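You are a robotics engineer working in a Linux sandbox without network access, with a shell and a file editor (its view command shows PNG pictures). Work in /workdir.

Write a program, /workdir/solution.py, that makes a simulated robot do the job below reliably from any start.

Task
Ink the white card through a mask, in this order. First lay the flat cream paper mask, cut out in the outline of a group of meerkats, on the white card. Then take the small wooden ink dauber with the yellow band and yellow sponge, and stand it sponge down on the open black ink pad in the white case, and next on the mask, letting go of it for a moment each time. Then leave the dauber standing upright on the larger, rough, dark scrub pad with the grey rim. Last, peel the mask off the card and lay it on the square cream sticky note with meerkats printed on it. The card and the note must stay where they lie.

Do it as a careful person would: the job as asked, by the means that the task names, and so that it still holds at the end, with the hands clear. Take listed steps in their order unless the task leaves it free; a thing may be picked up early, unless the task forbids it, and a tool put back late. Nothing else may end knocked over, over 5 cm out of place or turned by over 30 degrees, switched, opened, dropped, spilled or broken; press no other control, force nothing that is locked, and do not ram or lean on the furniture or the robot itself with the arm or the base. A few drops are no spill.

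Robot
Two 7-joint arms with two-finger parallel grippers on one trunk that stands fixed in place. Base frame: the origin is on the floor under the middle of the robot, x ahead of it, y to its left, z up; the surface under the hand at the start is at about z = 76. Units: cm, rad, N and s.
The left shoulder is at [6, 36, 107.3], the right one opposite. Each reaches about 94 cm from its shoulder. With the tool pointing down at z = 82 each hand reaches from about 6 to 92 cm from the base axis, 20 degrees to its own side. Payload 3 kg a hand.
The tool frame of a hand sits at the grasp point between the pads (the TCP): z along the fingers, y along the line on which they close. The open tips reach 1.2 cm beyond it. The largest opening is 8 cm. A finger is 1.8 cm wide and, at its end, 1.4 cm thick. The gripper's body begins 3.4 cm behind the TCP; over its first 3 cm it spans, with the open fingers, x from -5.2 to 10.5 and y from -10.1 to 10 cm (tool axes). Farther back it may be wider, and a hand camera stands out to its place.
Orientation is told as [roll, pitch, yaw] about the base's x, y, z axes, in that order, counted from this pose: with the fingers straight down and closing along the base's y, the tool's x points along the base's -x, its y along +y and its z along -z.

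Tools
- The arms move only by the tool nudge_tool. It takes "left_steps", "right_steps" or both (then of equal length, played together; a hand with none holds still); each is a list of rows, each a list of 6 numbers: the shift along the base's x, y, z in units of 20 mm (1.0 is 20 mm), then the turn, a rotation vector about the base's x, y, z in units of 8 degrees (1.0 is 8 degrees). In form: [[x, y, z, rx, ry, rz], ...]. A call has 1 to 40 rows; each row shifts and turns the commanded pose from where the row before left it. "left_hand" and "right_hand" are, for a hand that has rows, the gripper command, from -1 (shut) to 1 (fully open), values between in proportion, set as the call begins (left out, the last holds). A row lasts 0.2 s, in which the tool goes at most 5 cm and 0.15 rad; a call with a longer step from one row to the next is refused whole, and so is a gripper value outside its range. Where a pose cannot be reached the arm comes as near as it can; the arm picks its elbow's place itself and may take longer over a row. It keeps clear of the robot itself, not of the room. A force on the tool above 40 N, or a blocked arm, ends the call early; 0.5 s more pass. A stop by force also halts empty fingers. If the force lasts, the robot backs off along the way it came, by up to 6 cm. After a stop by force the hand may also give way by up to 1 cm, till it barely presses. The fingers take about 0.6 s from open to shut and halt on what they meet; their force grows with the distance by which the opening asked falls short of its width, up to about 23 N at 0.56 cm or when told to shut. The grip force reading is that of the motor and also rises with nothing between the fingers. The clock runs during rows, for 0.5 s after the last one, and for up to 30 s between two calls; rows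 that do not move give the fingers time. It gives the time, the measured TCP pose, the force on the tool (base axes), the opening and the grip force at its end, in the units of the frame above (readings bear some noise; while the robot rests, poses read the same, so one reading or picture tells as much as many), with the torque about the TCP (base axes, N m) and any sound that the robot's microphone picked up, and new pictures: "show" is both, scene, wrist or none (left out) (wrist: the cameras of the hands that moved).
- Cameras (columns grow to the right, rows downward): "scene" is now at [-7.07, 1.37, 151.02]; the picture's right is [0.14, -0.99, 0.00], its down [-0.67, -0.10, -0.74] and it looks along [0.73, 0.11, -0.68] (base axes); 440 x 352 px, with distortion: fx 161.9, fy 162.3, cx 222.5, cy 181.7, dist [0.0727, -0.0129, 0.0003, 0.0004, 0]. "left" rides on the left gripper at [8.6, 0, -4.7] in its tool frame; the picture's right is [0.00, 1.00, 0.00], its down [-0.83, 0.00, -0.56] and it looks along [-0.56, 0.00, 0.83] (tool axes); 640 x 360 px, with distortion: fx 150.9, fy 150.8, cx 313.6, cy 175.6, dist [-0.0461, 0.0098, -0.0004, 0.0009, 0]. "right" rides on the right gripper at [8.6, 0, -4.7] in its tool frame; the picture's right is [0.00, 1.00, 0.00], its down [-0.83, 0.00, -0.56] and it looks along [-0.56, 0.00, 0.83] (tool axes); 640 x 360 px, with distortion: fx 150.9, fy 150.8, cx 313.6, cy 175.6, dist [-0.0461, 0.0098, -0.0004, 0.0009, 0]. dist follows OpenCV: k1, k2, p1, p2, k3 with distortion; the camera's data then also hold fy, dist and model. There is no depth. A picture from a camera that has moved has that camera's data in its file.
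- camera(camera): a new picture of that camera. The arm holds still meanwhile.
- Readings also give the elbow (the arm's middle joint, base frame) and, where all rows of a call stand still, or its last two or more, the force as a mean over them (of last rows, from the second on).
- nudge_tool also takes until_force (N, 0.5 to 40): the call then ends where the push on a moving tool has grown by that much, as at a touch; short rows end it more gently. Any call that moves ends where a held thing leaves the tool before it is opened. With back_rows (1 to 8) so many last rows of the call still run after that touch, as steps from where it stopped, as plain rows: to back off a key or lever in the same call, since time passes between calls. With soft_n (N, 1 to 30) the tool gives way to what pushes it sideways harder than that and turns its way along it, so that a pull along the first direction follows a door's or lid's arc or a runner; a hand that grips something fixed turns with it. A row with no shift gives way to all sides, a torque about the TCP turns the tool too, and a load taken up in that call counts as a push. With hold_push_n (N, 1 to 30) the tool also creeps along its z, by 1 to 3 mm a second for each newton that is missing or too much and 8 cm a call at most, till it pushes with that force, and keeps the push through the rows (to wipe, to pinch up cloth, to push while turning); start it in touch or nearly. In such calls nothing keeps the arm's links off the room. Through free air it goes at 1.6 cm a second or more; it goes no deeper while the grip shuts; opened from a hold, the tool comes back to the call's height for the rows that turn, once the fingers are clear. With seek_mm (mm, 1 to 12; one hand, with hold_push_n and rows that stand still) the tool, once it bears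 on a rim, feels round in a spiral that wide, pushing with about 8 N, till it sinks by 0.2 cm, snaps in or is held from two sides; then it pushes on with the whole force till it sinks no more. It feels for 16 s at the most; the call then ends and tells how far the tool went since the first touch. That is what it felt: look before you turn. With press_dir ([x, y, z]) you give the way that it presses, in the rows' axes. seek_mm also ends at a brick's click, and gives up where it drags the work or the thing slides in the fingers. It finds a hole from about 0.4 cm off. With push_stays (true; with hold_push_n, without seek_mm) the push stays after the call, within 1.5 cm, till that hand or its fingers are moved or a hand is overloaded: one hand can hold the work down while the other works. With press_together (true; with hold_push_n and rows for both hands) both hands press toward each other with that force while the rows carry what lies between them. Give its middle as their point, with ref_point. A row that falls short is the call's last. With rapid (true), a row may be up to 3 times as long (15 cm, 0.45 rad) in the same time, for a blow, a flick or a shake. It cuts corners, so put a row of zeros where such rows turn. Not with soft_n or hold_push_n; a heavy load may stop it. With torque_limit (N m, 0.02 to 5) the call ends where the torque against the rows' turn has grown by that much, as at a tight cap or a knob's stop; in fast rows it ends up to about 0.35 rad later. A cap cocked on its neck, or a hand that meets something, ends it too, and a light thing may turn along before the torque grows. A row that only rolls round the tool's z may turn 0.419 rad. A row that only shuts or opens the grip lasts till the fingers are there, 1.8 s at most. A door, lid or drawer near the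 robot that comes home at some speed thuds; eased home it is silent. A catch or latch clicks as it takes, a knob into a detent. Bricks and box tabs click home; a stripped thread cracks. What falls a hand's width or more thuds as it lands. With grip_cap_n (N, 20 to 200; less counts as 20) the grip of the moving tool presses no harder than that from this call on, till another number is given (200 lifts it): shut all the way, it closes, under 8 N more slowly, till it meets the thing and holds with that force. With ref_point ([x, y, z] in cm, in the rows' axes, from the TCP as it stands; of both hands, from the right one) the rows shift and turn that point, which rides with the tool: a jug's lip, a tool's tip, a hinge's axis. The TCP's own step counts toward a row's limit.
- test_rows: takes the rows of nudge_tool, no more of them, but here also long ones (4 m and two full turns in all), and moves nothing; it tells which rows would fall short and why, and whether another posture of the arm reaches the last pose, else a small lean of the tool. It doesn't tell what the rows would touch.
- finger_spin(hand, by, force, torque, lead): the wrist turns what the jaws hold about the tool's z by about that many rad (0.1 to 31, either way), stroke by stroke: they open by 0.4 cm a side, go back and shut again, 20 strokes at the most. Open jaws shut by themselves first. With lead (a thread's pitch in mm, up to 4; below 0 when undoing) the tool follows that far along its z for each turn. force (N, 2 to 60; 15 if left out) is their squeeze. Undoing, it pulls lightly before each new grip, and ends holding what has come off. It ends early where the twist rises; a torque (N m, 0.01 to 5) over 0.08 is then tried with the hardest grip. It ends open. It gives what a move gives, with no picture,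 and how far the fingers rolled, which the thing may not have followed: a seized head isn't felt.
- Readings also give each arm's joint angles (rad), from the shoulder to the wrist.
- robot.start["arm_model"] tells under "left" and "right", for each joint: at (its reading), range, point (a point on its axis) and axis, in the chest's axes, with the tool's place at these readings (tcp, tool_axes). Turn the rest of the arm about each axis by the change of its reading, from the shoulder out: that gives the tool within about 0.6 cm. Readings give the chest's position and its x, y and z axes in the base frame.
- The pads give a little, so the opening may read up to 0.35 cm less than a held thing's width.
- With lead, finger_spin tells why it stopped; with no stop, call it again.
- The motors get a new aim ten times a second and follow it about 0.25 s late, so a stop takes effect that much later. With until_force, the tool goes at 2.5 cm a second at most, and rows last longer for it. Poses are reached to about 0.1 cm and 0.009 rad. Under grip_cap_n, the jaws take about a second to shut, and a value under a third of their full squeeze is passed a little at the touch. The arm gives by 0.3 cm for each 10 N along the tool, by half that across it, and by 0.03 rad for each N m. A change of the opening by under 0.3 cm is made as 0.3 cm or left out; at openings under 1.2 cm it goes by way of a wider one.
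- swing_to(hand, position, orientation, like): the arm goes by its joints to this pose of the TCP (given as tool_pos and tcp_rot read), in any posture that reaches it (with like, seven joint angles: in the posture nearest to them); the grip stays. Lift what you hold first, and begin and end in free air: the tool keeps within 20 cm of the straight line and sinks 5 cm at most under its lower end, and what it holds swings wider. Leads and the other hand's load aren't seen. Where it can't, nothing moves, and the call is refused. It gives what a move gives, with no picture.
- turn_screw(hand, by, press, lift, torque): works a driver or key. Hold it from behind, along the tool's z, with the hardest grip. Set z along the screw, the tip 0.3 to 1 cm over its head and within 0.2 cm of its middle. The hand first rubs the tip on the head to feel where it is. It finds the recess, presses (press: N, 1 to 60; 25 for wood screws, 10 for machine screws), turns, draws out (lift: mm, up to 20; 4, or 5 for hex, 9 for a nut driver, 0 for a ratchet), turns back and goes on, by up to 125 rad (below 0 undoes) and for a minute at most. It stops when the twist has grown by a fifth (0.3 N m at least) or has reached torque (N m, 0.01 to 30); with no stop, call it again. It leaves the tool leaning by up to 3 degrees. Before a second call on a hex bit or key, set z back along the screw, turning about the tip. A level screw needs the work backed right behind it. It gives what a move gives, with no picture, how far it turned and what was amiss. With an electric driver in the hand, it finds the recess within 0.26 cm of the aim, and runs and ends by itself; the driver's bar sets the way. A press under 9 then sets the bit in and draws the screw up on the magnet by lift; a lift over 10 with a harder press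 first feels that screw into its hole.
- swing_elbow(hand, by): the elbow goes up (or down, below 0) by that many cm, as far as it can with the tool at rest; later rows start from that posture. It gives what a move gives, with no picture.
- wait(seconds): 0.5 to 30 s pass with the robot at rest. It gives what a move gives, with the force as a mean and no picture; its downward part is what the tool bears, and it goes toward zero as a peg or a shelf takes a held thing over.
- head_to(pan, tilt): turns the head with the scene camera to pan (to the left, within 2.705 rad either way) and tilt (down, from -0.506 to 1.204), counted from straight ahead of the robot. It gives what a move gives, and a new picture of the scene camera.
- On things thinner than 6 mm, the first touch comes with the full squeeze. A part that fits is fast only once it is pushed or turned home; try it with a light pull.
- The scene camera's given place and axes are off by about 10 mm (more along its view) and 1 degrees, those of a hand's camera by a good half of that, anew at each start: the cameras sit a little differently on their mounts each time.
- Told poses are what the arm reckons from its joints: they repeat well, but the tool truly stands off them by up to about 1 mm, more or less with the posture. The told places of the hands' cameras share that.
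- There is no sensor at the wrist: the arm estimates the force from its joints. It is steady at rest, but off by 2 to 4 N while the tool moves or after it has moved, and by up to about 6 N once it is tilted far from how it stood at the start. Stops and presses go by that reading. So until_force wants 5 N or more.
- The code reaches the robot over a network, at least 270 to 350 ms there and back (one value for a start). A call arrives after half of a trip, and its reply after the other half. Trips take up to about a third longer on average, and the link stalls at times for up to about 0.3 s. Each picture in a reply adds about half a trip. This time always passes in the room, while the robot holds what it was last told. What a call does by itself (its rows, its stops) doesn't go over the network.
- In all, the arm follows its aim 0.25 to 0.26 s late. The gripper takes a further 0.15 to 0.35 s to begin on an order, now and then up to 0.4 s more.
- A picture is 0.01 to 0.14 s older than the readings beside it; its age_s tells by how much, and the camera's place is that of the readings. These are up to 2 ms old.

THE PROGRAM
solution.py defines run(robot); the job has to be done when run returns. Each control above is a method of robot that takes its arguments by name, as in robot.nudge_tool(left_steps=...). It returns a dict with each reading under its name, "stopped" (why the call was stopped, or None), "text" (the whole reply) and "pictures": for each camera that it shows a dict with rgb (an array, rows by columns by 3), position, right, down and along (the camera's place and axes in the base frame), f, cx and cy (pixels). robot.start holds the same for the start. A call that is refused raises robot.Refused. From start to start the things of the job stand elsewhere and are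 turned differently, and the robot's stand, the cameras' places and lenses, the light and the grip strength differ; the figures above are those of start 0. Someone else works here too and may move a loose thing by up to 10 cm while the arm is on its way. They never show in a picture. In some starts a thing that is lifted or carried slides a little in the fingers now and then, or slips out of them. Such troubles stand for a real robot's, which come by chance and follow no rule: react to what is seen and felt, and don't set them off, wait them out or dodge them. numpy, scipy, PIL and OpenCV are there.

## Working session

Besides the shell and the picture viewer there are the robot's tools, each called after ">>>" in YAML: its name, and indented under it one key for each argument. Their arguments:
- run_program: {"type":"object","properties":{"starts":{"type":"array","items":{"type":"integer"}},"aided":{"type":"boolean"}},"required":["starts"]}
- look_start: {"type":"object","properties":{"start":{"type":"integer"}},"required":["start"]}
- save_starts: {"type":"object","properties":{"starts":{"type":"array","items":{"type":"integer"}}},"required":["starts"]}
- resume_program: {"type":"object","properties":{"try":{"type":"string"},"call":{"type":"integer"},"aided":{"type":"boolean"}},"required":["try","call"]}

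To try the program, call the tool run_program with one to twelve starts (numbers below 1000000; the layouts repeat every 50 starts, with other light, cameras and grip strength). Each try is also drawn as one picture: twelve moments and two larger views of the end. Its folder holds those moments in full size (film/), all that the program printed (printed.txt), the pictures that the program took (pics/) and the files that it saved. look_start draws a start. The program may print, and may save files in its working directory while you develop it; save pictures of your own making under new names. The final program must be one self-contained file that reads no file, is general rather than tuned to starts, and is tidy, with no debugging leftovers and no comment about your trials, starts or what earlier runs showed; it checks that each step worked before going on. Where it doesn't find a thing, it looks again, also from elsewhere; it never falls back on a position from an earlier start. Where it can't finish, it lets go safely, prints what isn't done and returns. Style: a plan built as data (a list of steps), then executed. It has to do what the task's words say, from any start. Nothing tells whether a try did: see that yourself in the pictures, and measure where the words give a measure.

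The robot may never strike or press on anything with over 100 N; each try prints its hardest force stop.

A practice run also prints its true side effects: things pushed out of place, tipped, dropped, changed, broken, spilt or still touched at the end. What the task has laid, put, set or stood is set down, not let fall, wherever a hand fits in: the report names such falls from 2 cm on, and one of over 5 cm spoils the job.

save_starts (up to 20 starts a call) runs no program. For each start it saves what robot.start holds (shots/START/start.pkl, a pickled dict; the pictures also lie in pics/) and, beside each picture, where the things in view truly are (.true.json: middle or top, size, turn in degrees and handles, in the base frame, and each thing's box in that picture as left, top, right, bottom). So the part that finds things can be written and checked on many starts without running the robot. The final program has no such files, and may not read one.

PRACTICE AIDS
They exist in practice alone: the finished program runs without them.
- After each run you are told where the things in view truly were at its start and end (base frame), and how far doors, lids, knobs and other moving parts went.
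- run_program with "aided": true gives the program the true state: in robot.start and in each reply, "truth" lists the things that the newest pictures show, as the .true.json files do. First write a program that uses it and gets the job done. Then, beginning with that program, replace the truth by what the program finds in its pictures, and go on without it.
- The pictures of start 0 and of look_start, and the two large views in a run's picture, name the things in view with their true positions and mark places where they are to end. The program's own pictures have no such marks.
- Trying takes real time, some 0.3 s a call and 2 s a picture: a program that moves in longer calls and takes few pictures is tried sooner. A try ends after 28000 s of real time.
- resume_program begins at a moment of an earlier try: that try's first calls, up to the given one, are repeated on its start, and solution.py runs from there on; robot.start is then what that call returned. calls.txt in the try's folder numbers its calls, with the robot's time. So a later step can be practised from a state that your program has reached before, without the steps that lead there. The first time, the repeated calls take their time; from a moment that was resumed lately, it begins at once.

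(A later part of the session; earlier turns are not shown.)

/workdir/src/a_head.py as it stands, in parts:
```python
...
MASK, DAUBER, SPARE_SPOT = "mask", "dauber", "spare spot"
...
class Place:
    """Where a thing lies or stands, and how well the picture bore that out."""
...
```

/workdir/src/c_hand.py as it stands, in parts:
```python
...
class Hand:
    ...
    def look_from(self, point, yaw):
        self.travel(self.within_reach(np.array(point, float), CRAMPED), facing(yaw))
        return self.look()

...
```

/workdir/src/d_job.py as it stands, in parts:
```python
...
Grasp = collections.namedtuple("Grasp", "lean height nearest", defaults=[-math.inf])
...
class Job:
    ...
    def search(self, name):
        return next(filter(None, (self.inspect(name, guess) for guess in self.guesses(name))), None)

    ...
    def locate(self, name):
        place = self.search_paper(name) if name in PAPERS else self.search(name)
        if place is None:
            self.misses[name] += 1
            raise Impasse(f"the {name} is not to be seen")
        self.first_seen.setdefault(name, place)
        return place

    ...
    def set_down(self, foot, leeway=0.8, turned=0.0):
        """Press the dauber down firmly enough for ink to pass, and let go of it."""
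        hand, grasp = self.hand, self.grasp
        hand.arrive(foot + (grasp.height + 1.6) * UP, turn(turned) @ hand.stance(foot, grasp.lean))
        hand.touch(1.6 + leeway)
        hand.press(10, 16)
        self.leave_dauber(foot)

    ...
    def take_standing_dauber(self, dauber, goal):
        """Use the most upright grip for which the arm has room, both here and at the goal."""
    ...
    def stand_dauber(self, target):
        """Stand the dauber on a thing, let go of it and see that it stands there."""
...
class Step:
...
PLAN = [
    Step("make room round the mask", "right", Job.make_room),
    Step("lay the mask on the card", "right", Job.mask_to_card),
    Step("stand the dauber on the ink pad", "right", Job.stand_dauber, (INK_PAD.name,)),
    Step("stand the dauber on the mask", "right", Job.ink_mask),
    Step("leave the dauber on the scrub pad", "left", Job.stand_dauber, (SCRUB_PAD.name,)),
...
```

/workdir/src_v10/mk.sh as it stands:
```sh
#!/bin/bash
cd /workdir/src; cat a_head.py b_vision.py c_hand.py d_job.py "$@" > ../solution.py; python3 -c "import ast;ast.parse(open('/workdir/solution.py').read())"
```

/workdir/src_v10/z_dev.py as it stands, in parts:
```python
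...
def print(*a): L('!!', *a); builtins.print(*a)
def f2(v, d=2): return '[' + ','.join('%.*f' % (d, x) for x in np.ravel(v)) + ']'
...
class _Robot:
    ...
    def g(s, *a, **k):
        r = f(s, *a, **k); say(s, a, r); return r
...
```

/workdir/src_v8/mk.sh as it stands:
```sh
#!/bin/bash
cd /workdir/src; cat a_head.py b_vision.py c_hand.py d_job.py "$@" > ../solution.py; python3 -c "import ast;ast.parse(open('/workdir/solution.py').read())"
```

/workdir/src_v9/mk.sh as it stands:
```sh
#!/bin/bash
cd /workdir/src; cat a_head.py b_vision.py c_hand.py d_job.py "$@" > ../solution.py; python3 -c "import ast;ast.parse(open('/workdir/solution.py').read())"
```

>>> run_program:
  starts: [126,131,133,95,66,94,53,47]
  aided: true

```text
start 126: the program ran to its end; ended at 625 s after 309 calls; force stops 0; side effects: none; picture: runs/112_start126/film.png
truly, at the start (base frame, cm): flat meerkat mask middle [41.4, -5.0, 76.0], its own corners [[40.0, -1.6, 76.0], [40.0, -8.4, 76.0], [43.9, -6.2, 76.0], [44.1, -5.1, 76.0]], 100% lying open; white stamped card middle [55.9, 0.5, 76.3], its own corners [[50.8, 6.9, 76.3], [50.8, -5.8, 76.3], [61.0, -5.8, 76.3], [61.0, 6.9, 76.3]], 100% lying open; yellow ink dauber middle [34.8, -32.3, 78.5], turned 0.0 degrees; black ink pad middle [69.3, -21.2, 77.7], turned -84.0 degrees; stamp scrub pad middle [33.1, 30.9, 76.7], turned 5.0 degrees; stamped sticky note middle [53.8, -14.3, 76.5], its own corners [[50.0, -10.5, 76.3], [50.0, -18.1, 76.3], [57.6, -18.1, 76.8], [57.5, -10.5, 76.8]], 100% lying open; meerkat stamp middle [69.1, 4.4, 78.3], turned -87.0 degrees; large acrylic block middle [69.8, 3.9, 77.1], turned -86.0 degrees; ink pad lid middle [69.3, -21.2, 76.7], turned -84.0 degrees; grid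 paper pad middle [61.7, -7.1, 76.1], turned -90.0 degrees; blue cap middle [71.0, 38.0, 77.6], turned -90.0 degrees; blue ink cube middle [71.0, 38.0, 76.8], turned -90.0 degrees; lid of the red ink pad middle [64.7, -50.0, 77.7], turned to -0.0 degrees (shut 0.0, open 170.0); cream card middle [51.5, -51.0, 76.0], its own corners [[47.5, -46.0, 76.0], [48.1, -56.4, 76.0], [55.5, -56.1, 76.0], [54.9, -45.6, 76.0]], 100% lying open; red ink pad middle [65.0, -50.0, 76.7], turned -90.0 degrees; small acrylic block middle [87.0, 15.0, 76.8], turned -95.0 degrees
truly, at the end (base frame, cm): flat meerkat mask middle [53.2, -14.5, 76.5], its own corners [[51.6, -11.3, 76.3], [52.2, -18.0, 76.3], [54.7, -15.6, 77.3], [54.6, -14.5, 77.3]], 100% lying open; white stamped card middle [56.0, 0.2, 76.3], its own corners [[50.8, 6.5, 76.3], [51.0, -6.2, 76.3], [61.1, -6.1, 76.3], [61.0, 6.6, 76.3]], 100% lying open; yellow ink dauber middle [32.7, 31.0, 79.9], turned 46.0 degrees; black ink pad middle [69.4, -21.1, 77.7], turned -84.0 degrees; stamp scrub pad middle [33.1, 30.9, 76.7], turned 5.0 degrees; stamped sticky note middle [53.8, -14.3, 76.3], its own corners [[50.0, -10.5, 76.3], [50.1, -18.1, 76.3], [57.6, -18.1, 76.3], [57.6, -10.5, 76.3]], 100% lying open; cream card middle [51.5, -51.0, 76.0], its own corners [[47.5, -46.0, 76.0], [48.1, -56.4, 76.0], [55.5, -56.1, 76.0], [54.9, -45.6, 76.0]], 100% lying open; lid of the red ink pad middle [64.7, -50.0, 77.7], turned to -0.0 degrees (shut 0.0, open 170.0); red ink pad middle [65.0, -50.0, 76.7], turned -90.0 degrees; red cap middle [69.0, 45.0, 77.6], turned -90.0 degrees; red ink cube middle [69.0, 45.0, 76.8], turned -90.0 degrees; blue cap middle [71.0, 38.0, 77.6], turned -90.0 degrees; blue card middle [51.0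, -65.0, 76.0], its own corners [[47.7, -59.5, 76.0], [46.9, -70.0, 76.0], [54.3, -70.5, 76.0], [55.0, -60.0, 76.0]], 100% lying open; blue ink cube middle [71.0, 38.0, 76.8], turned -90.0 degrees; ink pad lid middle [69.3, -21.2, 76.7], turned -84.0 degrees; stamping press middle [60.5, 65.0, 77.3], turned -90.0 degrees
truly, parts that move: lid of the red ink pad turns from 0 (shut) to 170 (open) degrees: -0 at the start, -0 to -0 on the way, -0 at the end; lid of the blue ink pad turns from 0 (shut) to 170 (open) degrees: -0 at the start, -0 to -0 on the way, -0 at the end
stand the dauber on the ink pad: the dauber slipped out of the fingers

start 131: the program ran to its end; ended at 689 s after 342 calls; force stops 0; side effects: none; picture: runs/112_start131/film.png
truly, at the start (base frame, cm): flat meerkat mask middle [41.4, 5.0, 76.0], its own corners [[40.0, 8.4, 76.0], [40.0, 1.6, 76.0], [43.9, 3.8, 76.0], [44.1, 4.9, 76.0]], 100% lying open; white stamped card middle [55.9, 10.5, 76.3], its own corners [[50.8, 16.9, 76.3], [50.8, 4.2, 76.3], [61.0, 4.2, 76.3], [61.0, 16.9, 76.3]], 100% lying open; yellow ink dauber middle [32.7, -3.3, 78.5], turned -128.0 degrees; black ink pad middle [69.3, -11.2, 77.7], turned -84.0 degrees; stamp scrub pad middle [30.1, 20.6, 76.7], turned -82.0 degrees; stamped sticky note middle [53.8, -4.3, 76.5], its own corners [[50.0, -0.5, 76.3], [50.0, -8.1, 76.3], [57.6, -8.1, 76.8], [57.5, -0.5, 76.8]], 100% lying open; meerkat stamp middle [69.1, 14.4, 78.3], turned -87.0 degrees; large acrylic block middle [69.8, 13.9, 77.1], turned -86.0 degrees; grid paper pad middle [61.7, 2.9, 76.1], turned -90.0 degrees; ink pad lid middle [69.3, -11.2, 76.7], turned -84.0 degrees; blue cap middle [71.0, 48.0, 77.6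], turned -90.0 degrees; lid of the red ink pad middle [64.7, -40.0, 77.7], turned to -0.0 degrees (shut 0.0, open 170.0); blue ink cube middle [71.0, 48.0, 76.8], turned -90.0 degrees; red ink pad middle [65.0, -40.0, 76.7], turned -90.0 degrees; small acrylic block middle [87.0, 25.0, 76.8], turned -95.0 degrees; cream card middle [51.5, -41.0, 76.0], its own corners [[47.5, -36.0, 76.0], [48.1, -46.4, 76.0], [55.5, -46.1, 76.0], [54.9, -35.6, 76.0]], 100% lying open
truly, at the end (base frame, cm): flat meerkat mask middle [53.2, -4.4, 76.4], its own corners [[51.7, -1.1, 76.3], [52.1, -7.9, 76.3], [54.6, -5.5, 77.3], [54.5, -4.4, 77.4]], 100% lying open; white stamped card middle [56.0, 10.5, 76.3], its own corners [[50.9, 16.8, 76.3], [50.9, 4.1, 76.3], [61.1, 4.1, 76.3], [61.1, 16.8, 76.3]], 100% lying open; yellow ink dauber middle [29.7, 21.1, 79.9], turned -59.0 degrees; black ink pad middle [69.4, -11.1, 77.7], turned -84.0 degrees; stamp scrub pad middle [30.1, 20.6, 76.7], turned -82.0 degrees; stamped sticky note middle [53.8, -4.3, 76.3], its own corners [[50.0, -0.5, 76.3], [50.1, -8.1, 76.3], [57.6, -8.1, 76.3], [57.6, -0.5, 76.3]], 100% lying open; cream card middle [51.5, -41.0, 76.0], its own corners [[47.5, -36.0, 76.0], [48.1, -46.4, 76.0], [55.5, -46.1, 76.0], [54.9, -35.6, 76.0]], 100% lying open; blue card middle [51.0, -55.0, 76.0], its own corners [[47.7, -49.5, 76.0], [46.9, -60.0, 76.0], [54.3, -60.5, 76.0], [55.0, -50.0, 76.0]], 100% lying open; lid of the red ink pad middle [64.7, -40.0, 77.7], turned to -0.0 degrees (shut 0.0, open 170.0); red ink pad middle [65.0, -40.0, 76.7], turned -90.0 degrees; lid of the blue ink pad middle [64.7, -55.0, 77.7], turned to -0.0 degrees (shut 0.0, open 170.0); blue ink pad middle [65.0, -55.0, 76.7],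 turned -90.0 degrees; blue cap middle [71.0, 48.0, 77.6], turned -90.0 degrees; blue ink cube middle [71.0, 48.0, 76.8], turned -90.0 degrees; red cap middle [69.0, 55.0, 77.6], turned -90.0 degrees; red ink cube middle [69.0, 55.0, 76.8], turned -90.0 degrees
truly, parts that move: lid of the red ink pad turns from 0 (shut) to 170 (open) degrees: -0 at the start, -0 to -0 on the way, -0 at the end; lid of the blue ink pad turns from 0 (shut) to 170 (open) degrees: -0 at the start, -0 to -0 on the way, -0 at the end
leave the dauber on the scrub pad: the dauber does not stand on the scrub pad

start 133: the program ran to its end; ended at 770 s after 375 calls; force stops 0; side effects: none; picture: runs/112_start133/film.png
truly, at the start (base frame, cm): flat meerkat mask middle [46.4, -15.0, 76.0], its own corners [[45.0, -11.6, 76.0], [45.0, -18.4, 76.0], [48.9, -16.2, 76.0], [49.1, -15.1, 76.0]], 100% lying open; white stamped card middle [60.9, -9.5, 76.3], its own corners [[55.8, -3.1, 76.3], [55.8, -15.8, 76.3], [66.0, -15.8, 76.3], [66.0, -3.1, 76.3]], 100% lying open; yellow ink dauber middle [41.0, -13.4, 78.5], turned -47.0 degrees; black ink pad middle [74.3, -31.2, 77.7], turned -84.0 degrees; stamp scrub pad middle [29.9, 23.4, 76.7], turned -11.0 degrees; stamped sticky note middle [58.8, -24.3, 76.5], its own corners [[55.0, -20.5, 76.3], [55.0, -28.1, 76.3], [62.6, -28.1, 76.8], [62.5, -20.5, 76.8]], 100% lying open; meerkat stamp middle [74.1, -5.6, 78.3], turned -87.0 degrees; blue cap middle [76.0, 28.0, 77.6], turned -90.0 degrees; large acrylic block middle [74.8, -6.1, 77.1], turned -86.0 degrees; blue ink cube middle [76.0, 28.0, 76.8], turned -90.0 degrees; red cap middle [74.0, 35.0, 77.6], turned -90.0 degrees; red ink cube middle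 [74.0, 35.0, 76.8], turned -90.0 degrees; grid paper pad middle [66.7, -17.1, 76.1], turned -90.0 degrees; small acrylic block middle [92.0, 5.0, 76.8], turned -95.0 degrees; ink pad lid middle [74.3, -31.2, 76.7], turned -84.0 degrees; cream card middle [56.5, -61.0, 76.0], its own corners [[52.5, -56.0, 76.0], [53.1, -66.4, 76.0], [60.5, -66.1, 76.0], [59.9, -55.6, 76.0]], 100% lying open
truly, at the end (base frame, cm): flat meerkat mask middle [58.6, -24.4, 76.5], its own corners [[57.1, -21.1, 76.3], [57.5, -27.8, 76.3], [59.6, -25.4, 77.5], [59.6, -24.4, 77.4]], 100% lying open; white stamped card middle [61.2, -9.5, 76.3], its own corners [[56.1, -3.2, 76.3], [56.1, -15.9, 76.3], [66.3, -15.8, 76.3], [66.2, -3.1, 76.3]], 100% lying open; yellow ink dauber middle [29.4, 23.8, 79.9], turned -54.0 degrees; black ink pad middle [74.5, -31.2, 77.7], turned -84.0 degrees; stamp scrub pad middle [29.9, 23.4, 76.7], turned -11.0 degrees; stamped sticky note middle [58.8, -24.3, 76.3], its own corners [[55.0, -20.5, 76.3], [55.1, -28.1, 76.3], [62.6, -28.1, 76.3], [62.6, -20.5, 76.3]], 100% lying open; disc magnet middle [56.3, 48.6, 77.4], turned -90.0 degrees; disc magnet middle [59.0, 48.6, 77.4], turned -90.0 degrees; cream card middle [56.5, -61.0, 76.0], its own corners [[52.5, -56.0, 76.0], [53.1, -66.4, 76.0], [60.5, -66.1, 76.0], [59.9, -55.6, 76.0]], 100% lying open; stamping press middle [65.5, 55.0, 77.3], turned -90.0 degrees; red cap middle [74.0, 35.0, 77.6], turned -90.0 degrees; red ink cube middle [74.0, 35.0, 76.8], turned -90.0 degrees; grid paper pad middle [66.7, -17.1, 76.1], turned -90.0 degrees; balloon stamp middle [76.2, 55.0, 87.3], turned -90.0 degrees; ink pad lid middle [74.4, -31.2, 76.7], turned -84.0 degrees; lid of the stamping press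 middle [76.9, 55.0, 87.6], turned to 112.0 degrees (shut 0.0, open 112.0)
truly, parts that move: lid of the stamping press turns from 0 (shut) to 112 (open) degrees: 112 at the start, 112 to 112 on the way, 112 at the end; lid of the red ink pad turns from 0 (shut) to 170 (open) degrees: -0 at the start, -0 to -0 on the way, -0 at the end
leave the dauber on the scrub pad: the dauber slipped out of the fingers
leave the dauber on the scrub pad: the left hand was stopped in row 1 (left hand): the held thing left the tool; the commanded pose is now the measured one

start 95: the program ran to its end; ended at 620 s after 291 calls; force stops 0; side effects: none; picture: runs/112_start95/film.png
truly, at the start (base frame, cm): flat meerkat mask middle [46.4, -5.0, 76.0], its own corners [[45.0, -1.6, 76.0], [45.0, -8.4, 76.0], [48.9, -6.2, 76.0], [49.1, -5.1, 76.0]], 100% lying open; white stamped card middle [60.9, 0.5, 76.3], its own corners [[55.8, 6.9, 76.3], [55.8, -5.8, 76.3], [66.0, -5.8, 76.3], [66.0, 6.9, 76.3]], 100% lying open; yellow ink dauber middle [35.0, -30.1, 78.5], turned 151.0 degrees; black ink pad middle [74.3, -21.2, 77.7], turned -84.0 degrees; stamp scrub pad middle [45.0, 39.1, 76.7], turned 141.0 degrees; stamped sticky note middle [58.8, -14.3, 76.5], its own corners [[55.0, -10.5, 76.3], [55.0, -18.1, 76.3], [62.6, -18.1, 76.8], [62.5, -10.5, 76.8]], 100% lying open; ink pad lid middle [74.3, -21.2, 76.7], turned -84.0 degrees; lid of the red ink pad middle [69.7, -50.0, 77.7], turned to -0.0 degrees (shut 0.0, open 170.0); meerkat stamp middle [74.1, 4.4, 78.3], turned -87.0 degrees; red ink pad middle [70.0, -50.0, 76.7], turned -90.0 degrees; cream card middle [56.5, -51.0, 76.0], its own corners [[52.5, -46.0, 76.0], [53.1,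 -56.4, 76.0], [60.5, -56.1, 76.0], [59.9, -45.6, 76.0]], 100% lying open; blue cap middle [76.0, 38.0, 77.6], turned -90.0 degrees; large acrylic block middle [74.8, 3.9, 77.1], turned -86.0 degrees; blue ink cube middle [76.0, 38.0, 76.8], turned -90.0 degrees; grid paper pad middle [66.7, -7.1, 76.1], turned -90.0 degrees; red cap middle [74.0, 45.0, 77.6], turned -90.0 degrees
truly, at the end (base frame, cm): flat meerkat mask middle [58.6, -14.4, 76.5], its own corners [[57.1, -11.1, 76.3], [57.5, -17.8, 76.3], [59.8, -15.5, 77.5], [59.8, -14.4, 77.7]], 100% lying open; white stamped card middle [61.1, 0.5, 76.3], its own corners [[56.0, 6.8, 76.3], [56.1, -5.9, 76.3], [66.3, -5.8, 76.3], [66.1, 6.9, 76.3]], 100% lying open; yellow ink dauber middle [45.2, 39.2, 79.9], turned 10.0 degrees; black ink pad middle [74.2, -20.9, 77.7], turned -84.0 degrees; stamp scrub pad middle [45.0, 39.1, 76.7], turned 141.0 degrees; stamped sticky note middle [58.8, -14.3, 76.5], its own corners [[55.0, -10.5, 76.3], [55.1, -18.1, 76.3], [62.6, -18.1, 76.8], [62.6, -10.5, 76.8]], 100% lying open; cream card middle [56.5, -51.0, 76.0], its own corners [[52.5, -46.0, 76.0], [53.1, -56.4, 76.0], [60.5, -56.1, 76.0], [59.9, -45.6, 76.0]], 100% lying open; disc magnet middle [56.3, 58.6, 77.4], turned -90.0 degrees; disc magnet middle [59.0, 58.6, 77.4], turned -90.0 degrees; lid of the red ink pad middle [69.7, -50.0, 77.7], turned to -0.0 degrees (shut 0.0, open 170.0); red ink pad middle [70.0, -50.0, 76.7], turned -90.0 degrees; blue card middle [56.0, -65.0, 76.0], its own corners [[52.7, -59.5, 76.0], [51.9, -70.0, 76.0], [59.3, -70.5, 76.0], [60.0, -60.0, 76.0]], 100% lying open; red cap middle [74.0, 45.0, 77.6], turned -90.0 degrees; red ink cube middle [74.0, 45.0, 76.8], turned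 -90.0 degrees; blue cap middle [76.0, 38.0, 77.6], turned -90.0 degrees; blue ink cube middle [76.0, 38.0, 76.8], turned -90.0 degrees
truly, parts that move: lid of the red ink pad turns from 0 (shut) to 170 (open) degrees: -0 at the start, -0 to -0 on the way, -0 at the end; lid of the blue ink pad turns from 0 (shut) to 170 (open) degrees: -0 at the start, -0 to -0 on the way, -0 at the end; lid of the stamping press turns from 0 (shut) to 112 (open) degrees: 112 at the start, 112 to 112 on the way, 112 at the end
stand the dauber on the ink pad: the dauber slipped out of the fingers

start 66: the program ran to its end; ended at 575 s after 280 calls; force stops 0; side effects: none; picture: runs/112_start66/film.png
truly, at the start (base frame, cm): flat meerkat mask middle [41.4, 0.0, 76.0], its own corners [[40.0, 3.4, 76.0], [40.0, -3.4, 76.0], [43.9, -1.2, 76.0], [44.1, -0.1, 76.0]], 100% lying open; white stamped card middle [55.9, 5.6, 76.3], its own corners [[50.8, 11.9, 76.3], [50.8, -0.8, 76.3], [61.0, -0.8, 76.3], [61.0, 11.9, 76.3]], 100% lying open; yellow ink dauber middle [33.1, -10.8, 78.5], turned -74.0 degrees; black ink pad middle [69.3, -16.2, 77.7], turned -84.0 degrees; stamp scrub pad middle [40.8, 28.4, 76.7], turned 86.0 degrees; stamped sticky note middle [53.8, -9.3, 76.5], its own corners [[50.0, -5.5, 76.3], [50.0, -13.1, 76.3], [57.6, -13.0, 76.8], [57.5, -5.4, 76.8]], 100% lying open; lid of the red ink pad middle [64.7, -45.0, 77.7], turned to -0.0 degrees (shut 0.0, open 170.0); red ink pad middle [65.0, -45.0, 76.7], turned -90.0 degrees; ink pad lid middle [69.3, -16.2, 76.7], turned -84.0 degrees; cream card middle [51.5, -46.0, 76.0], its own corners [[47.5, -41.0, 76.0], [48.1, -51.4, 76.0], [55.5, -51.0, 76.0], [54.9, -40.6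, 76.0]], 100% lying open; meerkat stamp middle [69.1, 9.4, 78.3], turned -87.0 degrees; large acrylic block middle [69.8, 8.9, 77.1], turned -86.0 degrees; wooden sun stamp middle [82.5, -42.0, 77.2], turned -86.0 degrees; blue cap middle [71.0, 43.0, 77.6], turned -90.0 degrees; grid paper pad middle [61.7, -2.1, 76.1], turned -90.0 degrees; blue ink cube middle [71.0, 43.0, 76.8], turned -90.0 degrees
truly, at the end (base frame, cm): flat meerkat mask middle [52.9, -9.5, 76.4], its own corners [[51.4, -6.1, 76.3], [51.7, -12.9, 76.3], [54.5, -10.6, 77.3], [54.5, -9.5, 77.2]], 100% lying open; white stamped card middle [56.1, 5.5, 76.3], its own corners [[51.0, 11.9, 76.3], [51.0, -0.8, 76.3], [61.1, -0.9, 76.3], [61.2, 11.8, 76.3]], 100% lying open; yellow ink dauber middle [40.8, 28.6, 79.9], turned -81.0 degrees; black ink pad middle [69.4, -16.1, 77.7], turned -84.0 degrees; stamp scrub pad middle [40.8, 28.4, 76.7], turned 85.0 degrees; stamped sticky note middle [53.8, -9.3, 76.3], its own corners [[50.0, -5.5, 76.3], [50.1, -13.1, 76.3], [57.6, -13.1, 76.3], [57.6, -5.5, 76.3]], 100% lying open; cream card middle [51.5, -46.0, 76.0], its own corners [[47.5, -41.0, 76.0], [48.1, -51.4, 76.0], [55.5, -51.0, 76.0], [54.9, -40.6, 76.0]], 100% lying open; lid of the red ink pad middle [64.7, -45.0, 77.7], turned to -0.0 degrees (shut 0.0, open 170.0); red ink pad middle [65.0, -45.0, 76.7], turned -90.0 degrees; blue card middle [51.0, -60.0, 76.0], its own corners [[47.7, -54.5, 76.0], [46.9, -65.0, 76.0], [54.3, -65.5, 76.0], [55.1, -55.0, 76.0]], 100% lying open; blue cap middle [71.0, 43.0, 77.6], turned -90.0 degrees; red cap middle [69.0, 50.0, 77.6], turned -90.0 degrees; blue ink cube middle [71.0, 43.0, 76.8], turned -90.0 degrees; red ink cube middle [69.0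, 50.0, 76.8], turned -90.0 degrees; lid of the blue ink pad middle [64.7, -60.0, 77.7], turned to -0.0 degrees (shut 0.0, open 170.0); blue ink pad middle [65.0, -60.0, 76.7], turned -90.0 degrees
truly, parts that move: lid of the red ink pad turns from 0 (shut) to 170 (open) degrees: -0 at the start, -0 to -0 on the way, -0 at the end; lid of the blue ink pad turns from 0 (shut) to 170 (open) degrees: -0 at the start, -0 to -0 on the way, -0 at the end

start 94: the program ran to its end; ended at 611 s after 298 calls; force stops 1, the hardest at 40 N; side effects: none; picture: runs/112_start94/film.png
truly, at the start (base frame, cm): flat meerkat mask middle [41.4, 0.0, 76.0], its own corners [[40.0, 3.4, 76.0], [40.0, -3.4, 76.0], [43.9, -1.2, 76.0], [44.1, -0.1, 76.0]], 100% lying open; white stamped card middle [55.9, 5.5, 76.3], its own corners [[50.8, 11.9, 76.3], [50.8, -0.8, 76.3], [61.0, -0.8, 76.3], [61.0, 11.9, 76.3]], 100% lying open; yellow ink dauber middle [32.5, -12.0, 78.5], turned -141.0 degrees; black ink pad middle [69.3, -16.2, 77.7], turned -84.0 degrees; stamp scrub pad middle [30.0, 34.1, 76.7], turned 126.0 degrees; stamped sticky note middle [53.8, -9.3, 76.5], its own corners [[50.0, -5.5, 76.3], [50.0, -13.1, 76.3], [57.6, -13.1, 76.8], [57.5, -5.5, 76.8]], 100% lying open; meerkat stamp middle [69.1, 9.4, 78.3], turned -87.0 degrees; large acrylic block middle [69.8, 8.9, 77.1], turned -86.0 degrees; cream card middle [51.5, -46.0, 76.0], its own corners [[47.5, -41.0, 76.0], [48.1, -51.4, 76.0], [55.5, -51.1, 76.0], [54.9, -40.6, 76.0]], 100% lying open; ink pad lid middle [69.3, -16.2, 76.7], turned -84.0 degrees; grid paper pad middle [61.7, -2.1, 76.1], turned -90.0 degrees; lid of the red ink pad middle [64.7, -45.0, 77.7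], turned to -0.0 degrees (shut 0.0, open 170.0); red ink pad middle [65.0, -45.0, 76.7], turned -90.0 degrees; blue cap middle [71.0, 43.0, 77.6], turned -90.0 degrees; blue ink cube middle [71.0, 43.0, 76.8], turned -90.0 degrees; small acrylic block middle [87.0, 20.0, 76.8], turned -95.0 degrees
truly, at the end (base frame, cm): flat meerkat mask middle [53.1, -9.4, 76.5], its own corners [[51.5, -6.1, 76.3], [52.0, -12.9, 76.3], [54.4, -10.4, 77.5], [54.4, -9.3, 77.5]], 100% lying open; white stamped card middle [56.0, 5.6, 76.3], its own corners [[50.9, 11.9, 76.3], [50.9, -0.8, 76.3], [61.1, -0.8, 76.3], [61.1, 11.9, 76.3]], 100% lying open; yellow ink dauber middle [30.2, 34.2, 79.9], turned 128.0 degrees; black ink pad middle [69.4, -16.1, 77.7], turned -84.0 degrees; stamp scrub pad middle [30.0, 34.1, 76.7], turned 126.0 degrees; stamped sticky note middle [53.8, -9.3, 76.3], its own corners [[50.0, -5.5, 76.3], [50.1, -13.1, 76.3], [57.6, -13.1, 76.3], [57.6, -5.5, 76.3]], 100% lying open; cream card middle [51.5, -46.0, 76.0], its own corners [[47.5, -41.0, 76.0], [48.1, -51.4, 76.0], [55.5, -51.1, 76.0], [54.9, -40.6, 76.0]], 100% lying open; lid of the red ink pad middle [64.7, -45.0, 77.7], turned to -0.0 degrees (shut 0.0, open 170.0); red ink pad middle [65.0, -45.0, 76.7], turned -90.0 degrees; blue card middle [51.0, -60.0, 76.0], its own corners [[47.7, -54.5, 76.0], [46.9, -65.0, 76.0], [54.3, -65.5, 76.0], [55.0, -55.0, 76.0]], 100% lying open; blue cap middle [71.0, 43.0, 77.6], turned -90.0 degrees; red cap middle [69.0, 50.0, 77.6], turned -90.0 degrees; blue ink cube middle [71.0, 43.0, 76.8], turned -90.0 degrees; red ink cube middle [69.0, 50.0, 76.8], turned -90.0 degrees; lid of the blue ink pad middle [64.7, -60.0, 77.7], turned to -0.0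 degrees (shut 0.0, open 170.0); blue ink pad middle [65.0, -60.0, 76.7], turned -90.0 degrees
truly, parts that move: lid of the red ink pad turns from 0 (shut) to 170 (open) degrees: -0 at the start, -0 to -0 on the way, -0 at the end; lid of the blue ink pad turns from 0 (shut) to 170 (open) degrees: -0 at the start, -0 to -0 on the way, -0 at the end

start 53: the program ran to its end; ended at 610 s after 303 calls; force stops 0; side effects: none; picture: runs/112_start53/film.png
truly, at the start (base frame, cm): flat meerkat mask middle [41.4, 0.0, 76.0], its own corners [[40.0, 3.4, 76.0], [40.0, -3.4, 76.0], [43.9, -1.2, 76.0], [44.1, -0.1, 76.0]], 100% lying open; white stamped card middle [55.9, 5.6, 76.3], its own corners [[50.8, 11.9, 76.3], [50.8, -0.8, 76.3], [61.0, -0.8, 76.3], [61.0, 11.9, 76.3]], 100% lying open; yellow ink dauber middle [34.3, -23.3, 78.5], turned 70.0 degrees; black ink pad middle [69.3, -16.2, 77.7], turned -84.0 degrees; stamp scrub pad middle [30.8, 41.6, 76.7], turned -180.0 degrees; stamped sticky note middle [53.8, -9.3, 76.5], its own corners [[50.0, -5.5, 76.3], [50.0, -13.1, 76.3], [57.6, -13.0, 76.8], [57.5, -5.4, 76.8]], 100% lying open; meerkat stamp middle [69.1, 9.4, 78.3], turned -87.0 degrees; large acrylic block middle [69.8, 8.9, 77.1], turned -86.0 degrees; ink pad lid middle [69.3, -16.2, 76.7], turned -84.0 degrees; grid paper pad middle [61.7, -2.1, 76.1], turned -90.0 degrees; cream card middle [51.5, -46.0, 76.0], its own corners [[47.5, -41.0, 76.0], [48.1, -51.4, 76.0], [55.5, -51.0, 76.0], [54.9, -40.6, 76.0]], 100% lying open; blue cap middle [71.0, 43.0, 77.6], turned -90.0 degrees; blue ink cube middle [71.0, 43.0, 76.8], turned -90.0 degrees; lid of the red ink pad middle [64.7, -45.0, 77.7],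 turned to -0.0 degrees (shut 0.0, open 170.0); red ink pad middle [65.0, -45.0, 76.7], turned -90.0 degrees; small acrylic block middle [87.0, 20.0, 76.8], turned -95.0 degrees
truly, at the end (base frame, cm): flat meerkat mask middle [53.3, -9.4, 76.5], its own corners [[51.9, -6.0, 76.3], [52.1, -12.8, 76.3], [54.4, -10.4, 77.4], [54.4, -9.3, 77.3]], 100% lying open; white stamped card middle [56.0, 5.5, 76.3], its own corners [[50.9, 11.9, 76.3], [50.8, -0.8, 76.3], [61.0, -0.9, 76.3], [61.1, 11.8, 76.3]], 100% lying open; yellow ink dauber middle [30.9, 41.8, 79.9], turned -126.0 degrees; black ink pad middle [69.3, -16.2, 77.7], turned -84.0 degrees; stamp scrub pad middle [30.8, 41.6, 76.7], turned 180.0 degrees; stamped sticky note middle [53.8, -9.3, 76.3], its own corners [[50.0, -5.5, 76.3], [50.1, -13.1, 76.3], [57.6, -13.1, 76.3], [57.6, -5.5, 76.3]], 100% lying open; cream card middle [51.5, -46.0, 76.0], its own corners [[47.5, -41.0, 76.0], [48.1, -51.4, 76.0], [55.5, -51.0, 76.0], [54.9, -40.6, 76.0]], 100% lying open; lid of the red ink pad middle [64.7, -45.0, 77.7], turned to -0.0 degrees (shut 0.0, open 170.0); red ink pad middle [65.0, -45.0, 76.7], turned -90.0 degrees; blue card middle [51.0, -60.0, 76.0], its own corners [[47.7, -54.5, 76.0], [46.9, -65.0, 76.0], [54.3, -65.5, 76.0], [55.1, -55.0, 76.0]], 100% lying open; blue cap middle [71.0, 43.0, 77.6], turned -90.0 degrees; red cap middle [69.0, 50.0, 77.6], turned -90.0 degrees; blue ink cube middle [71.0, 43.0, 76.8], turned -90.0 degrees; red ink cube middle [69.0, 50.0, 76.8], turned -90.0 degrees; lid of the blue ink pad middle [64.7, -60.0, 77.7], turned to -0.0 degrees (shut 0.0, open 170.0); blue ink pad middle [65.0, -60.0, 76.7], turned -90.0 degrees
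truly, parts that move: lid of the red ink pad turns from 0 (shut) to 170 (open) degrees: -0 at the start, -0 to -0 on the way, -0 at the end; lid of the blue ink pad turns from 0 (shut) to 170 (open) degrees: -0 at the start, -0 to -0 on the way, -0 at the end

start 47: the program ran to its end; ended at 630 s after 324 calls; force stops 0; side effects: none; picture: runs/112_start47/film.png
truly, at the start (base frame, cm): flat meerkat mask middle [41.4, 0.0, 76.0], its own corners [[40.0, 3.4, 76.0], [40.0, -3.4, 76.0], [43.9, -1.2, 76.0], [44.1, -0.1, 76.0]], 100% lying open; white stamped card middle [55.9, 5.6, 76.3], its own corners [[50.8, 11.9, 76.3], [50.8, -0.8, 76.3], [61.0, -0.8, 76.3], [61.0, 11.9, 76.3]], 100% lying open; yellow ink dauber middle [38.9, 9.3, 78.5], turned 134.0 degrees; black ink pad middle [69.3, -16.2, 77.7], turned -84.0 degrees; stamp scrub pad middle [35.3, 36.7, 76.7], turned -7.0 degrees; stamped sticky note middle [53.8, -9.3, 76.5], its own corners [[50.0, -5.5, 76.3], [50.0, -13.1, 76.3], [57.6, -13.0, 76.8], [57.5, -5.4, 76.8]], 100% lying open; ink pad lid middle [69.3, -16.2, 76.7], turned -84.0 degrees; blue cap middle [71.0, 43.0, 77.6], turned -90.0 degrees; blue ink cube middle [71.0, 43.0, 76.8], turned -90.0 degrees; red cap middle [69.0, 50.0, 77.6], turned -90.0 degrees; red ink cube middle [69.0, 50.0, 76.8], turned -90.0 degrees; grid paper pad middle [61.7, -2.1, 76.1], turned -90.0 degrees; lid of the red ink pad middle [64.7, -45.0, 77.7], turned to -0.0 degrees (shut 0.0, open 170.0); red ink pad middle [65.0, -45.0, 76.7], turned -90.0 degrees; disc magnet middle [54.0, 63.6, 77.4], turned -90.0 degrees; disc magnet middle [51.3, 63.6, 77.4], turned -90.0 degrees
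truly, at the end (base frame, cm): flat meerkat mask middle [53.5, -9.5, 76.5], its own corners [[52.0, -6.3, 76.3], [52.5, -13.0, 76.3], [54.8, -10.6, 77.5], [54.7, -9.5, 77.5]], 100% lying open; white stamped card middle [56.1, 5.5, 76.3], its own corners [[51.0, 11.8, 76.3], [51.0, -0.9, 76.3], [61.2, -0.8, 76.3], [61.2, 11.9, 76.3]], 100% lying open; yellow ink dauber middle [28.8, 33.3, 79.9], turned 40.0 degrees; black ink pad middle [69.6, -16.1, 77.7], turned -84.0 degrees; stamp scrub pad middle [28.9, 33.2, 76.7], turned -10.0 degrees; stamped sticky note middle [53.8, -9.3, 76.3], its own corners [[50.0, -5.5, 76.3], [50.1, -13.1, 76.3], [57.6, -13.1, 76.3], [57.6, -5.5, 76.3]], 100% lying open; cream card middle [51.5, -46.0, 76.0], its own corners [[47.5, -41.0, 76.0], [48.1, -51.4, 76.0], [55.5, -51.0, 76.0], [54.9, -40.6, 76.0]], 100% lying open; lid of the red ink pad middle [64.7, -45.0, 77.7], turned to -0.0 degrees (shut 0.0, open 170.0); red ink pad middle [65.0, -45.0, 76.7], turned -90.0 degrees; blue card middle [51.0, -60.0, 76.0], its own corners [[47.7, -54.5, 76.0], [46.9, -65.0, 76.0], [54.3, -65.5, 76.0], [55.1, -55.0, 76.0]], 100% lying open; blue cap middle [71.0, 43.0, 77.6], turned -90.0 degrees; red cap middle [69.0, 50.0, 77.6], turned -90.0 degrees; blue ink cube middle [71.0, 43.0, 76.8], turned -90.0 degrees; red ink cube middle [69.0, 50.0, 76.8], turned -90.0 degrees; lid of the blue ink pad middle [64.7, -60.0, 77.7], turned to -0.0 degrees (shut 0.0, open 170.0); blue ink pad middle [65.0, -60.0, 76.7], turned -90.0 degrees
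truly, parts that move: lid of the red ink pad turns from 0 (shut) to 170 (open) degrees: -0 at the start, -0 to -0 on the way, -0 at the end; lid of the blue ink pad turns from 0 (shut) to 170 (open) degrees: -0 at the start, -0 to -0 on the way, -0 at the end
```

```bash
cd /workdir; cat > dev/grips.py <<'EOF'
import re,glob,collections,sys,math
C=collections.Counter()
for f in sorted(sum((glob.glob('runs/%s_*/log.txt'%r) for r in sys.argv[1:]),[])):
    L=open(f).read().split('\n'); seq=[]
    for i,l in enumerate(L):
        m=re.match(r'#(\d+) gripped w([\d.]+)',l)
        if not m: continue
        r=re.search(r'\] \[(.*?)\] F',L[i-1]); rr=eval(r[1]) if r else (0,0,0); lean=round(math.acos(math.cos(rr[0])*math.cos(rr[1])),1)
        slip='';ws=[]
        for k,x in enumerate(L[i+1:]):
            w=re.search(r' w([\d.]+) g(\d+)',x)
            if w and int(w[2])>10 and (not ws or abs(float(w[1])-ws[-1])>0.06): ws.append(float(w[1]))
            if x.startswith('!!'): slip='!%d'%k; break
            if x.startswith('==') or 'gripped' in x: break
        seq.append('%.1f:w%s>%s%s'%(lean,m[2],'>'.join('%.2f'%w for w in ws),slip))
    print(f.split('/')[1],' | '.join(seq))
EOF
python3 dev/grips.py 112; grep -A22 "gripped" runs/112_start131/log.txt | tail -52 | head -26 | cut -c1-130
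```

```text
112_start126 0.4:w1.41>1.41>0.00!3 | 0.4:w1.69>1.69 | 0.0:w1.29>1.29 | 0.4:w1.37>1.37
112_start131 0.0:w1.37>1.33 | 0.0:w1.33>1.33>1.26 | 0.0:w1.33>1.33>1.26 | 0.4:w1.40>1.40>1.26!26 | 0.3:w1.69>1.69
112_start133 0.0:w1.29>1.29 | 0.0:w1.29>1.29 | 0.0:w1.29>1.29 | 0.4:w1.46>1.46>1.26!10 | 0.4:w1.67>1.67!10
112_start47 0.0:w1.28>1.28 | 0.0:w1.28>1.28 | 0.0:w1.28>1.28 | 0.7:w1.72>1.72
112_start53 0.4:w1.42>1.42 | 0.0:w1.28>1.28 | 0.4:w1.42>1.42
112_start66 0.0:w1.32>1.29 | 0.0:w1.37>1.37>1.29 | 0.0:w1.29>1.29 | 0.0:w1.32>1.32
112_start94 0.0:w1.29>1.29 | 0.0:w1.39>1.39>1.25 | 0.0:w1.32>1.32>1.25 | 0.4:w1.45>1.45>1.39
112_start95 0.4:w1.44>1.44>0.00!6 | 0.4:w1.68>1.68 | 0.0:w1.36>1.24 | 0.0:w1.32>1.32
  .169 t348 r4 [54.74,7.78,79.13] [-0.004,-0.002,1.576] F[1,-1,-2] w4.46 g0 q[0.7,0.7,0.1,1.8,-0.1,0.6,-0.8] e[27,-19,126]  
  .170 t350 r4 [54.72,7.75,81.56] [0.004,0.000,1.576] F[2,-1,-2] w4.46 g0 q[0.7,0.7,0.1,1.8,-0.1,0.7,-0.8] e[26,-19,127]  
  .171 t351 r2 [54.66,7.75,81.95] [-0.003,-0.002,1.576] F[2,-1,-2] w4.46 g0 q[0.7,0.7,0.1,1.8,-0.1,0.7,-0.8] e[26,-20,127]  
  .172 t352 r2 [54.69,7.72,84.79] [-0.003,-0.002,1.576] F[2,-1,-3] w4.46 g0 q[0.7,0.6,0.1,1.8,-0.1,0.7,-0.8] e[25,-20,128]  
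--
#203 gripped w1.40
  .204 t422 l4 [54.80,7.83,84.16] [0.001,0.395,1.569] F[-2,1,-0] w1.40 g27 q[0.7,0.4,-0.2,2.2,0.9,0.5,1.3] e[22,25,133]  
  .205 t426 l13 [44.39,11.46,84.62] [-0.004,0.005,0.004] F[-0,-0,-0] w1.40 g28 q[0.8,0.2,-0.2,2.5,0.1,0.4,0.5] e[17,28,137]  
  .206 t429 l13 [34.01,14.95,84.86] [0.005,-0.003,-1.574] F[-0,0,-0] w1.26 g27 q[0.7,-0.1,-0.1,2.9,-0.0,0.3,-0.9] e[11,32,139]  
  .207 t431 l2 [30.85,17.48,84.86] [-0.005,0.004,-1.573] F[-2,0,0] w1.26 g27 q[0.7,-0.2,-0.1,3.0,-0.0,0.3,-0.9] e[9,35,140]  
  .208 t432 l1 [30.86,17.47,84.85] [-0.005,0.004,-1.573] F[-2,0,0] w1.26 g27 q[0.7,-0.2,-0.1,3.0,-0.0,0.3,-0.9] e[9,35,140]  
#208 spot scrub pad [30.19,20.87,77.40] -83.0 s0.76 T[30.1,20.6,76.7] 
  .209 t434 l2 [34.05,15.04,84.94] [-0.005,0.004,-1.573] F[-0,0,-0] w1.26 g27 q[0.7,-0.1,-0.1,2.9,-0.0,0.3,-0.9] e[11,33,139]  
  .210 t436 l9 [35.65,17.47,84.19] [-0.002,0.400,-0.567] F[-2,-2,-0] w1.26 g27 q[0.6,0.1,-0.1,2.6,0.0,0.8,-0.0] e[15,30,138]  
  .211 t438 l3 [30.17,20.92,84.14] [0.005,0.401,-0.555] F[-0,-1,1] w1.26 g27 q[0.6,-0.1,-0.1,2.8,-0.0,0.8,0.0] e[12,33,139]  
  .212 t439 l2 [30.18,20.87,82.02] [-0.002,0.398,-0.560] F[-2,-1,1] w1.26 g27 q[0.6,0.0,-0.1,2.8,0.0,0.7,-0.0] e[14,31,139]  
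  .213 t443 l22 [30.24,20.81,80.22] [-0.002,0.398,-0.559] F[-0,-1,2] w1.26 g27 q[0.6,0.1,-0.1,2.8,0.0,0.6,-0.0] e[15,30,138] STOP 
  .214 t448 l16 [30.27,20.81,80.22] [-0.004,0.398,-0.560] F[-3,-3,8] w1.26 g27 q[0.6,0.1,-0.1,2.8,0.0,0.6,-0.0] e[15,30,138]  
  .215 t449 l2 [30.25,20.82,80.22] [-0.002,0.398,-0.558] F[-1,-0,3] w1.26 g27 q[0.6,0.1,-0.1,2.8,0.0,0.6,-0.0] e[15,30,138]  
  .216 t451 l4 [30.26,20.82,80.22] [-0.002,0.398,-0.558] F[-1,-0,2] w2.09 g0 q[0.6,0.1,-0.1,2.8,0.0,0.6,-0.0] e[15,30,138]  
  .217 t453 l4 [30.26,20.82,80.22] [-0.002,0.398,-0.558] F[-1,-0,2] w4.46 g0 q[0.6,0.1,-0.1,2.8,0.0,0.6,-0.0] e[15,30,138]  
  .218 t455 l4 [31.21,20.23,83.00] [-0.002,0.396,-0.559] F[-2,0,0] w4.46 g0 q[0.6,0.0,-0.1,2.8,0.0,0.7,-0.0] e[13,31,139]  
  .219 t456 l2 [31.17,20.27,85.84] [-0.002,0.396,-0.559] F[-1,0,0] w4.46 g0 q[0.6,-0.1,-0.1,2.8,-0.0,0.8,0.0] e[11,33,140]  
  .220 t457 l2 [35.72,17.46,85.91] [-0.001,0.400,-0.560] F[0,-1,0] w4.46 g0 q[0.6,0.0,-0.1,2.6,0.0,0.9,-0.0] e[14,31,138]  
  .221 t460 l9 [35.63,17.47,85.85] [0.000,-0.002,-1.571] F[-1,2,1] w4.46 g0 q[0.6,-0.1,-0.1,2.9,-0.0,0.4,-1.0] e[10,34,140]  
  .222 t461 l2 [32.29,19.55,85.93] [0.002,-0.002,-1.567] F[0,0,-1] w4.46 g0 q[0.6,-0.2,-0.1,3.0,-0.1,0.3,-1.0] e[8,36,140]  
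```

```bash
cd /workdir/src; cat > y_lean.py <<'EOF'

def _cycle(job, lean, h):
    global STANDING_GRIPS
    hand = job.hand
    keep = STANDING_GRIPS
    d = job.locate(DAUBER)
    if d.fallen:
        job.stand_dauber(SPARE_SPOT); d = job.locate(DAUBER)
    STANDING_GRIPS = (Grasp(lean, h),)
    try: job.take_standing_dauber(d, d)
    finally: STANDING_GRIPS = keep
    w0 = hand.opening
    try:
        hand.look_from((45, -15, 85), hand.yaw)
        t = _truth['yellow ink dauber'].get('tilt')
        job.set_down(d.at)
    except Slip as s:
        L('@@ lean %.2f SLIP w%.2f' % (lean, w0)); job.seen[DAUBER] = Place(s.point); return
    d2 = job.locate(DAUBER)
    L('@@ lean %.2f w %.2f tilt %s' % (lean, w0, t), 'FELL' if d2.fallen else 'ok', f2(d2.at - d.at, 1))
PLAN[:] = [Step('mask', 'right', lambda j: j.locate(MASK))] + [Step('go', 'right', _cycle, a, patience=4) for a in [(-0.2, 2.85)] * 6 + [(-0.3, 2.85)] * 2 + [(-0.7, 4.0)] * 2]
EOF
./mk.sh z_dev.py y_lean.py
```

```text
(no output)
```

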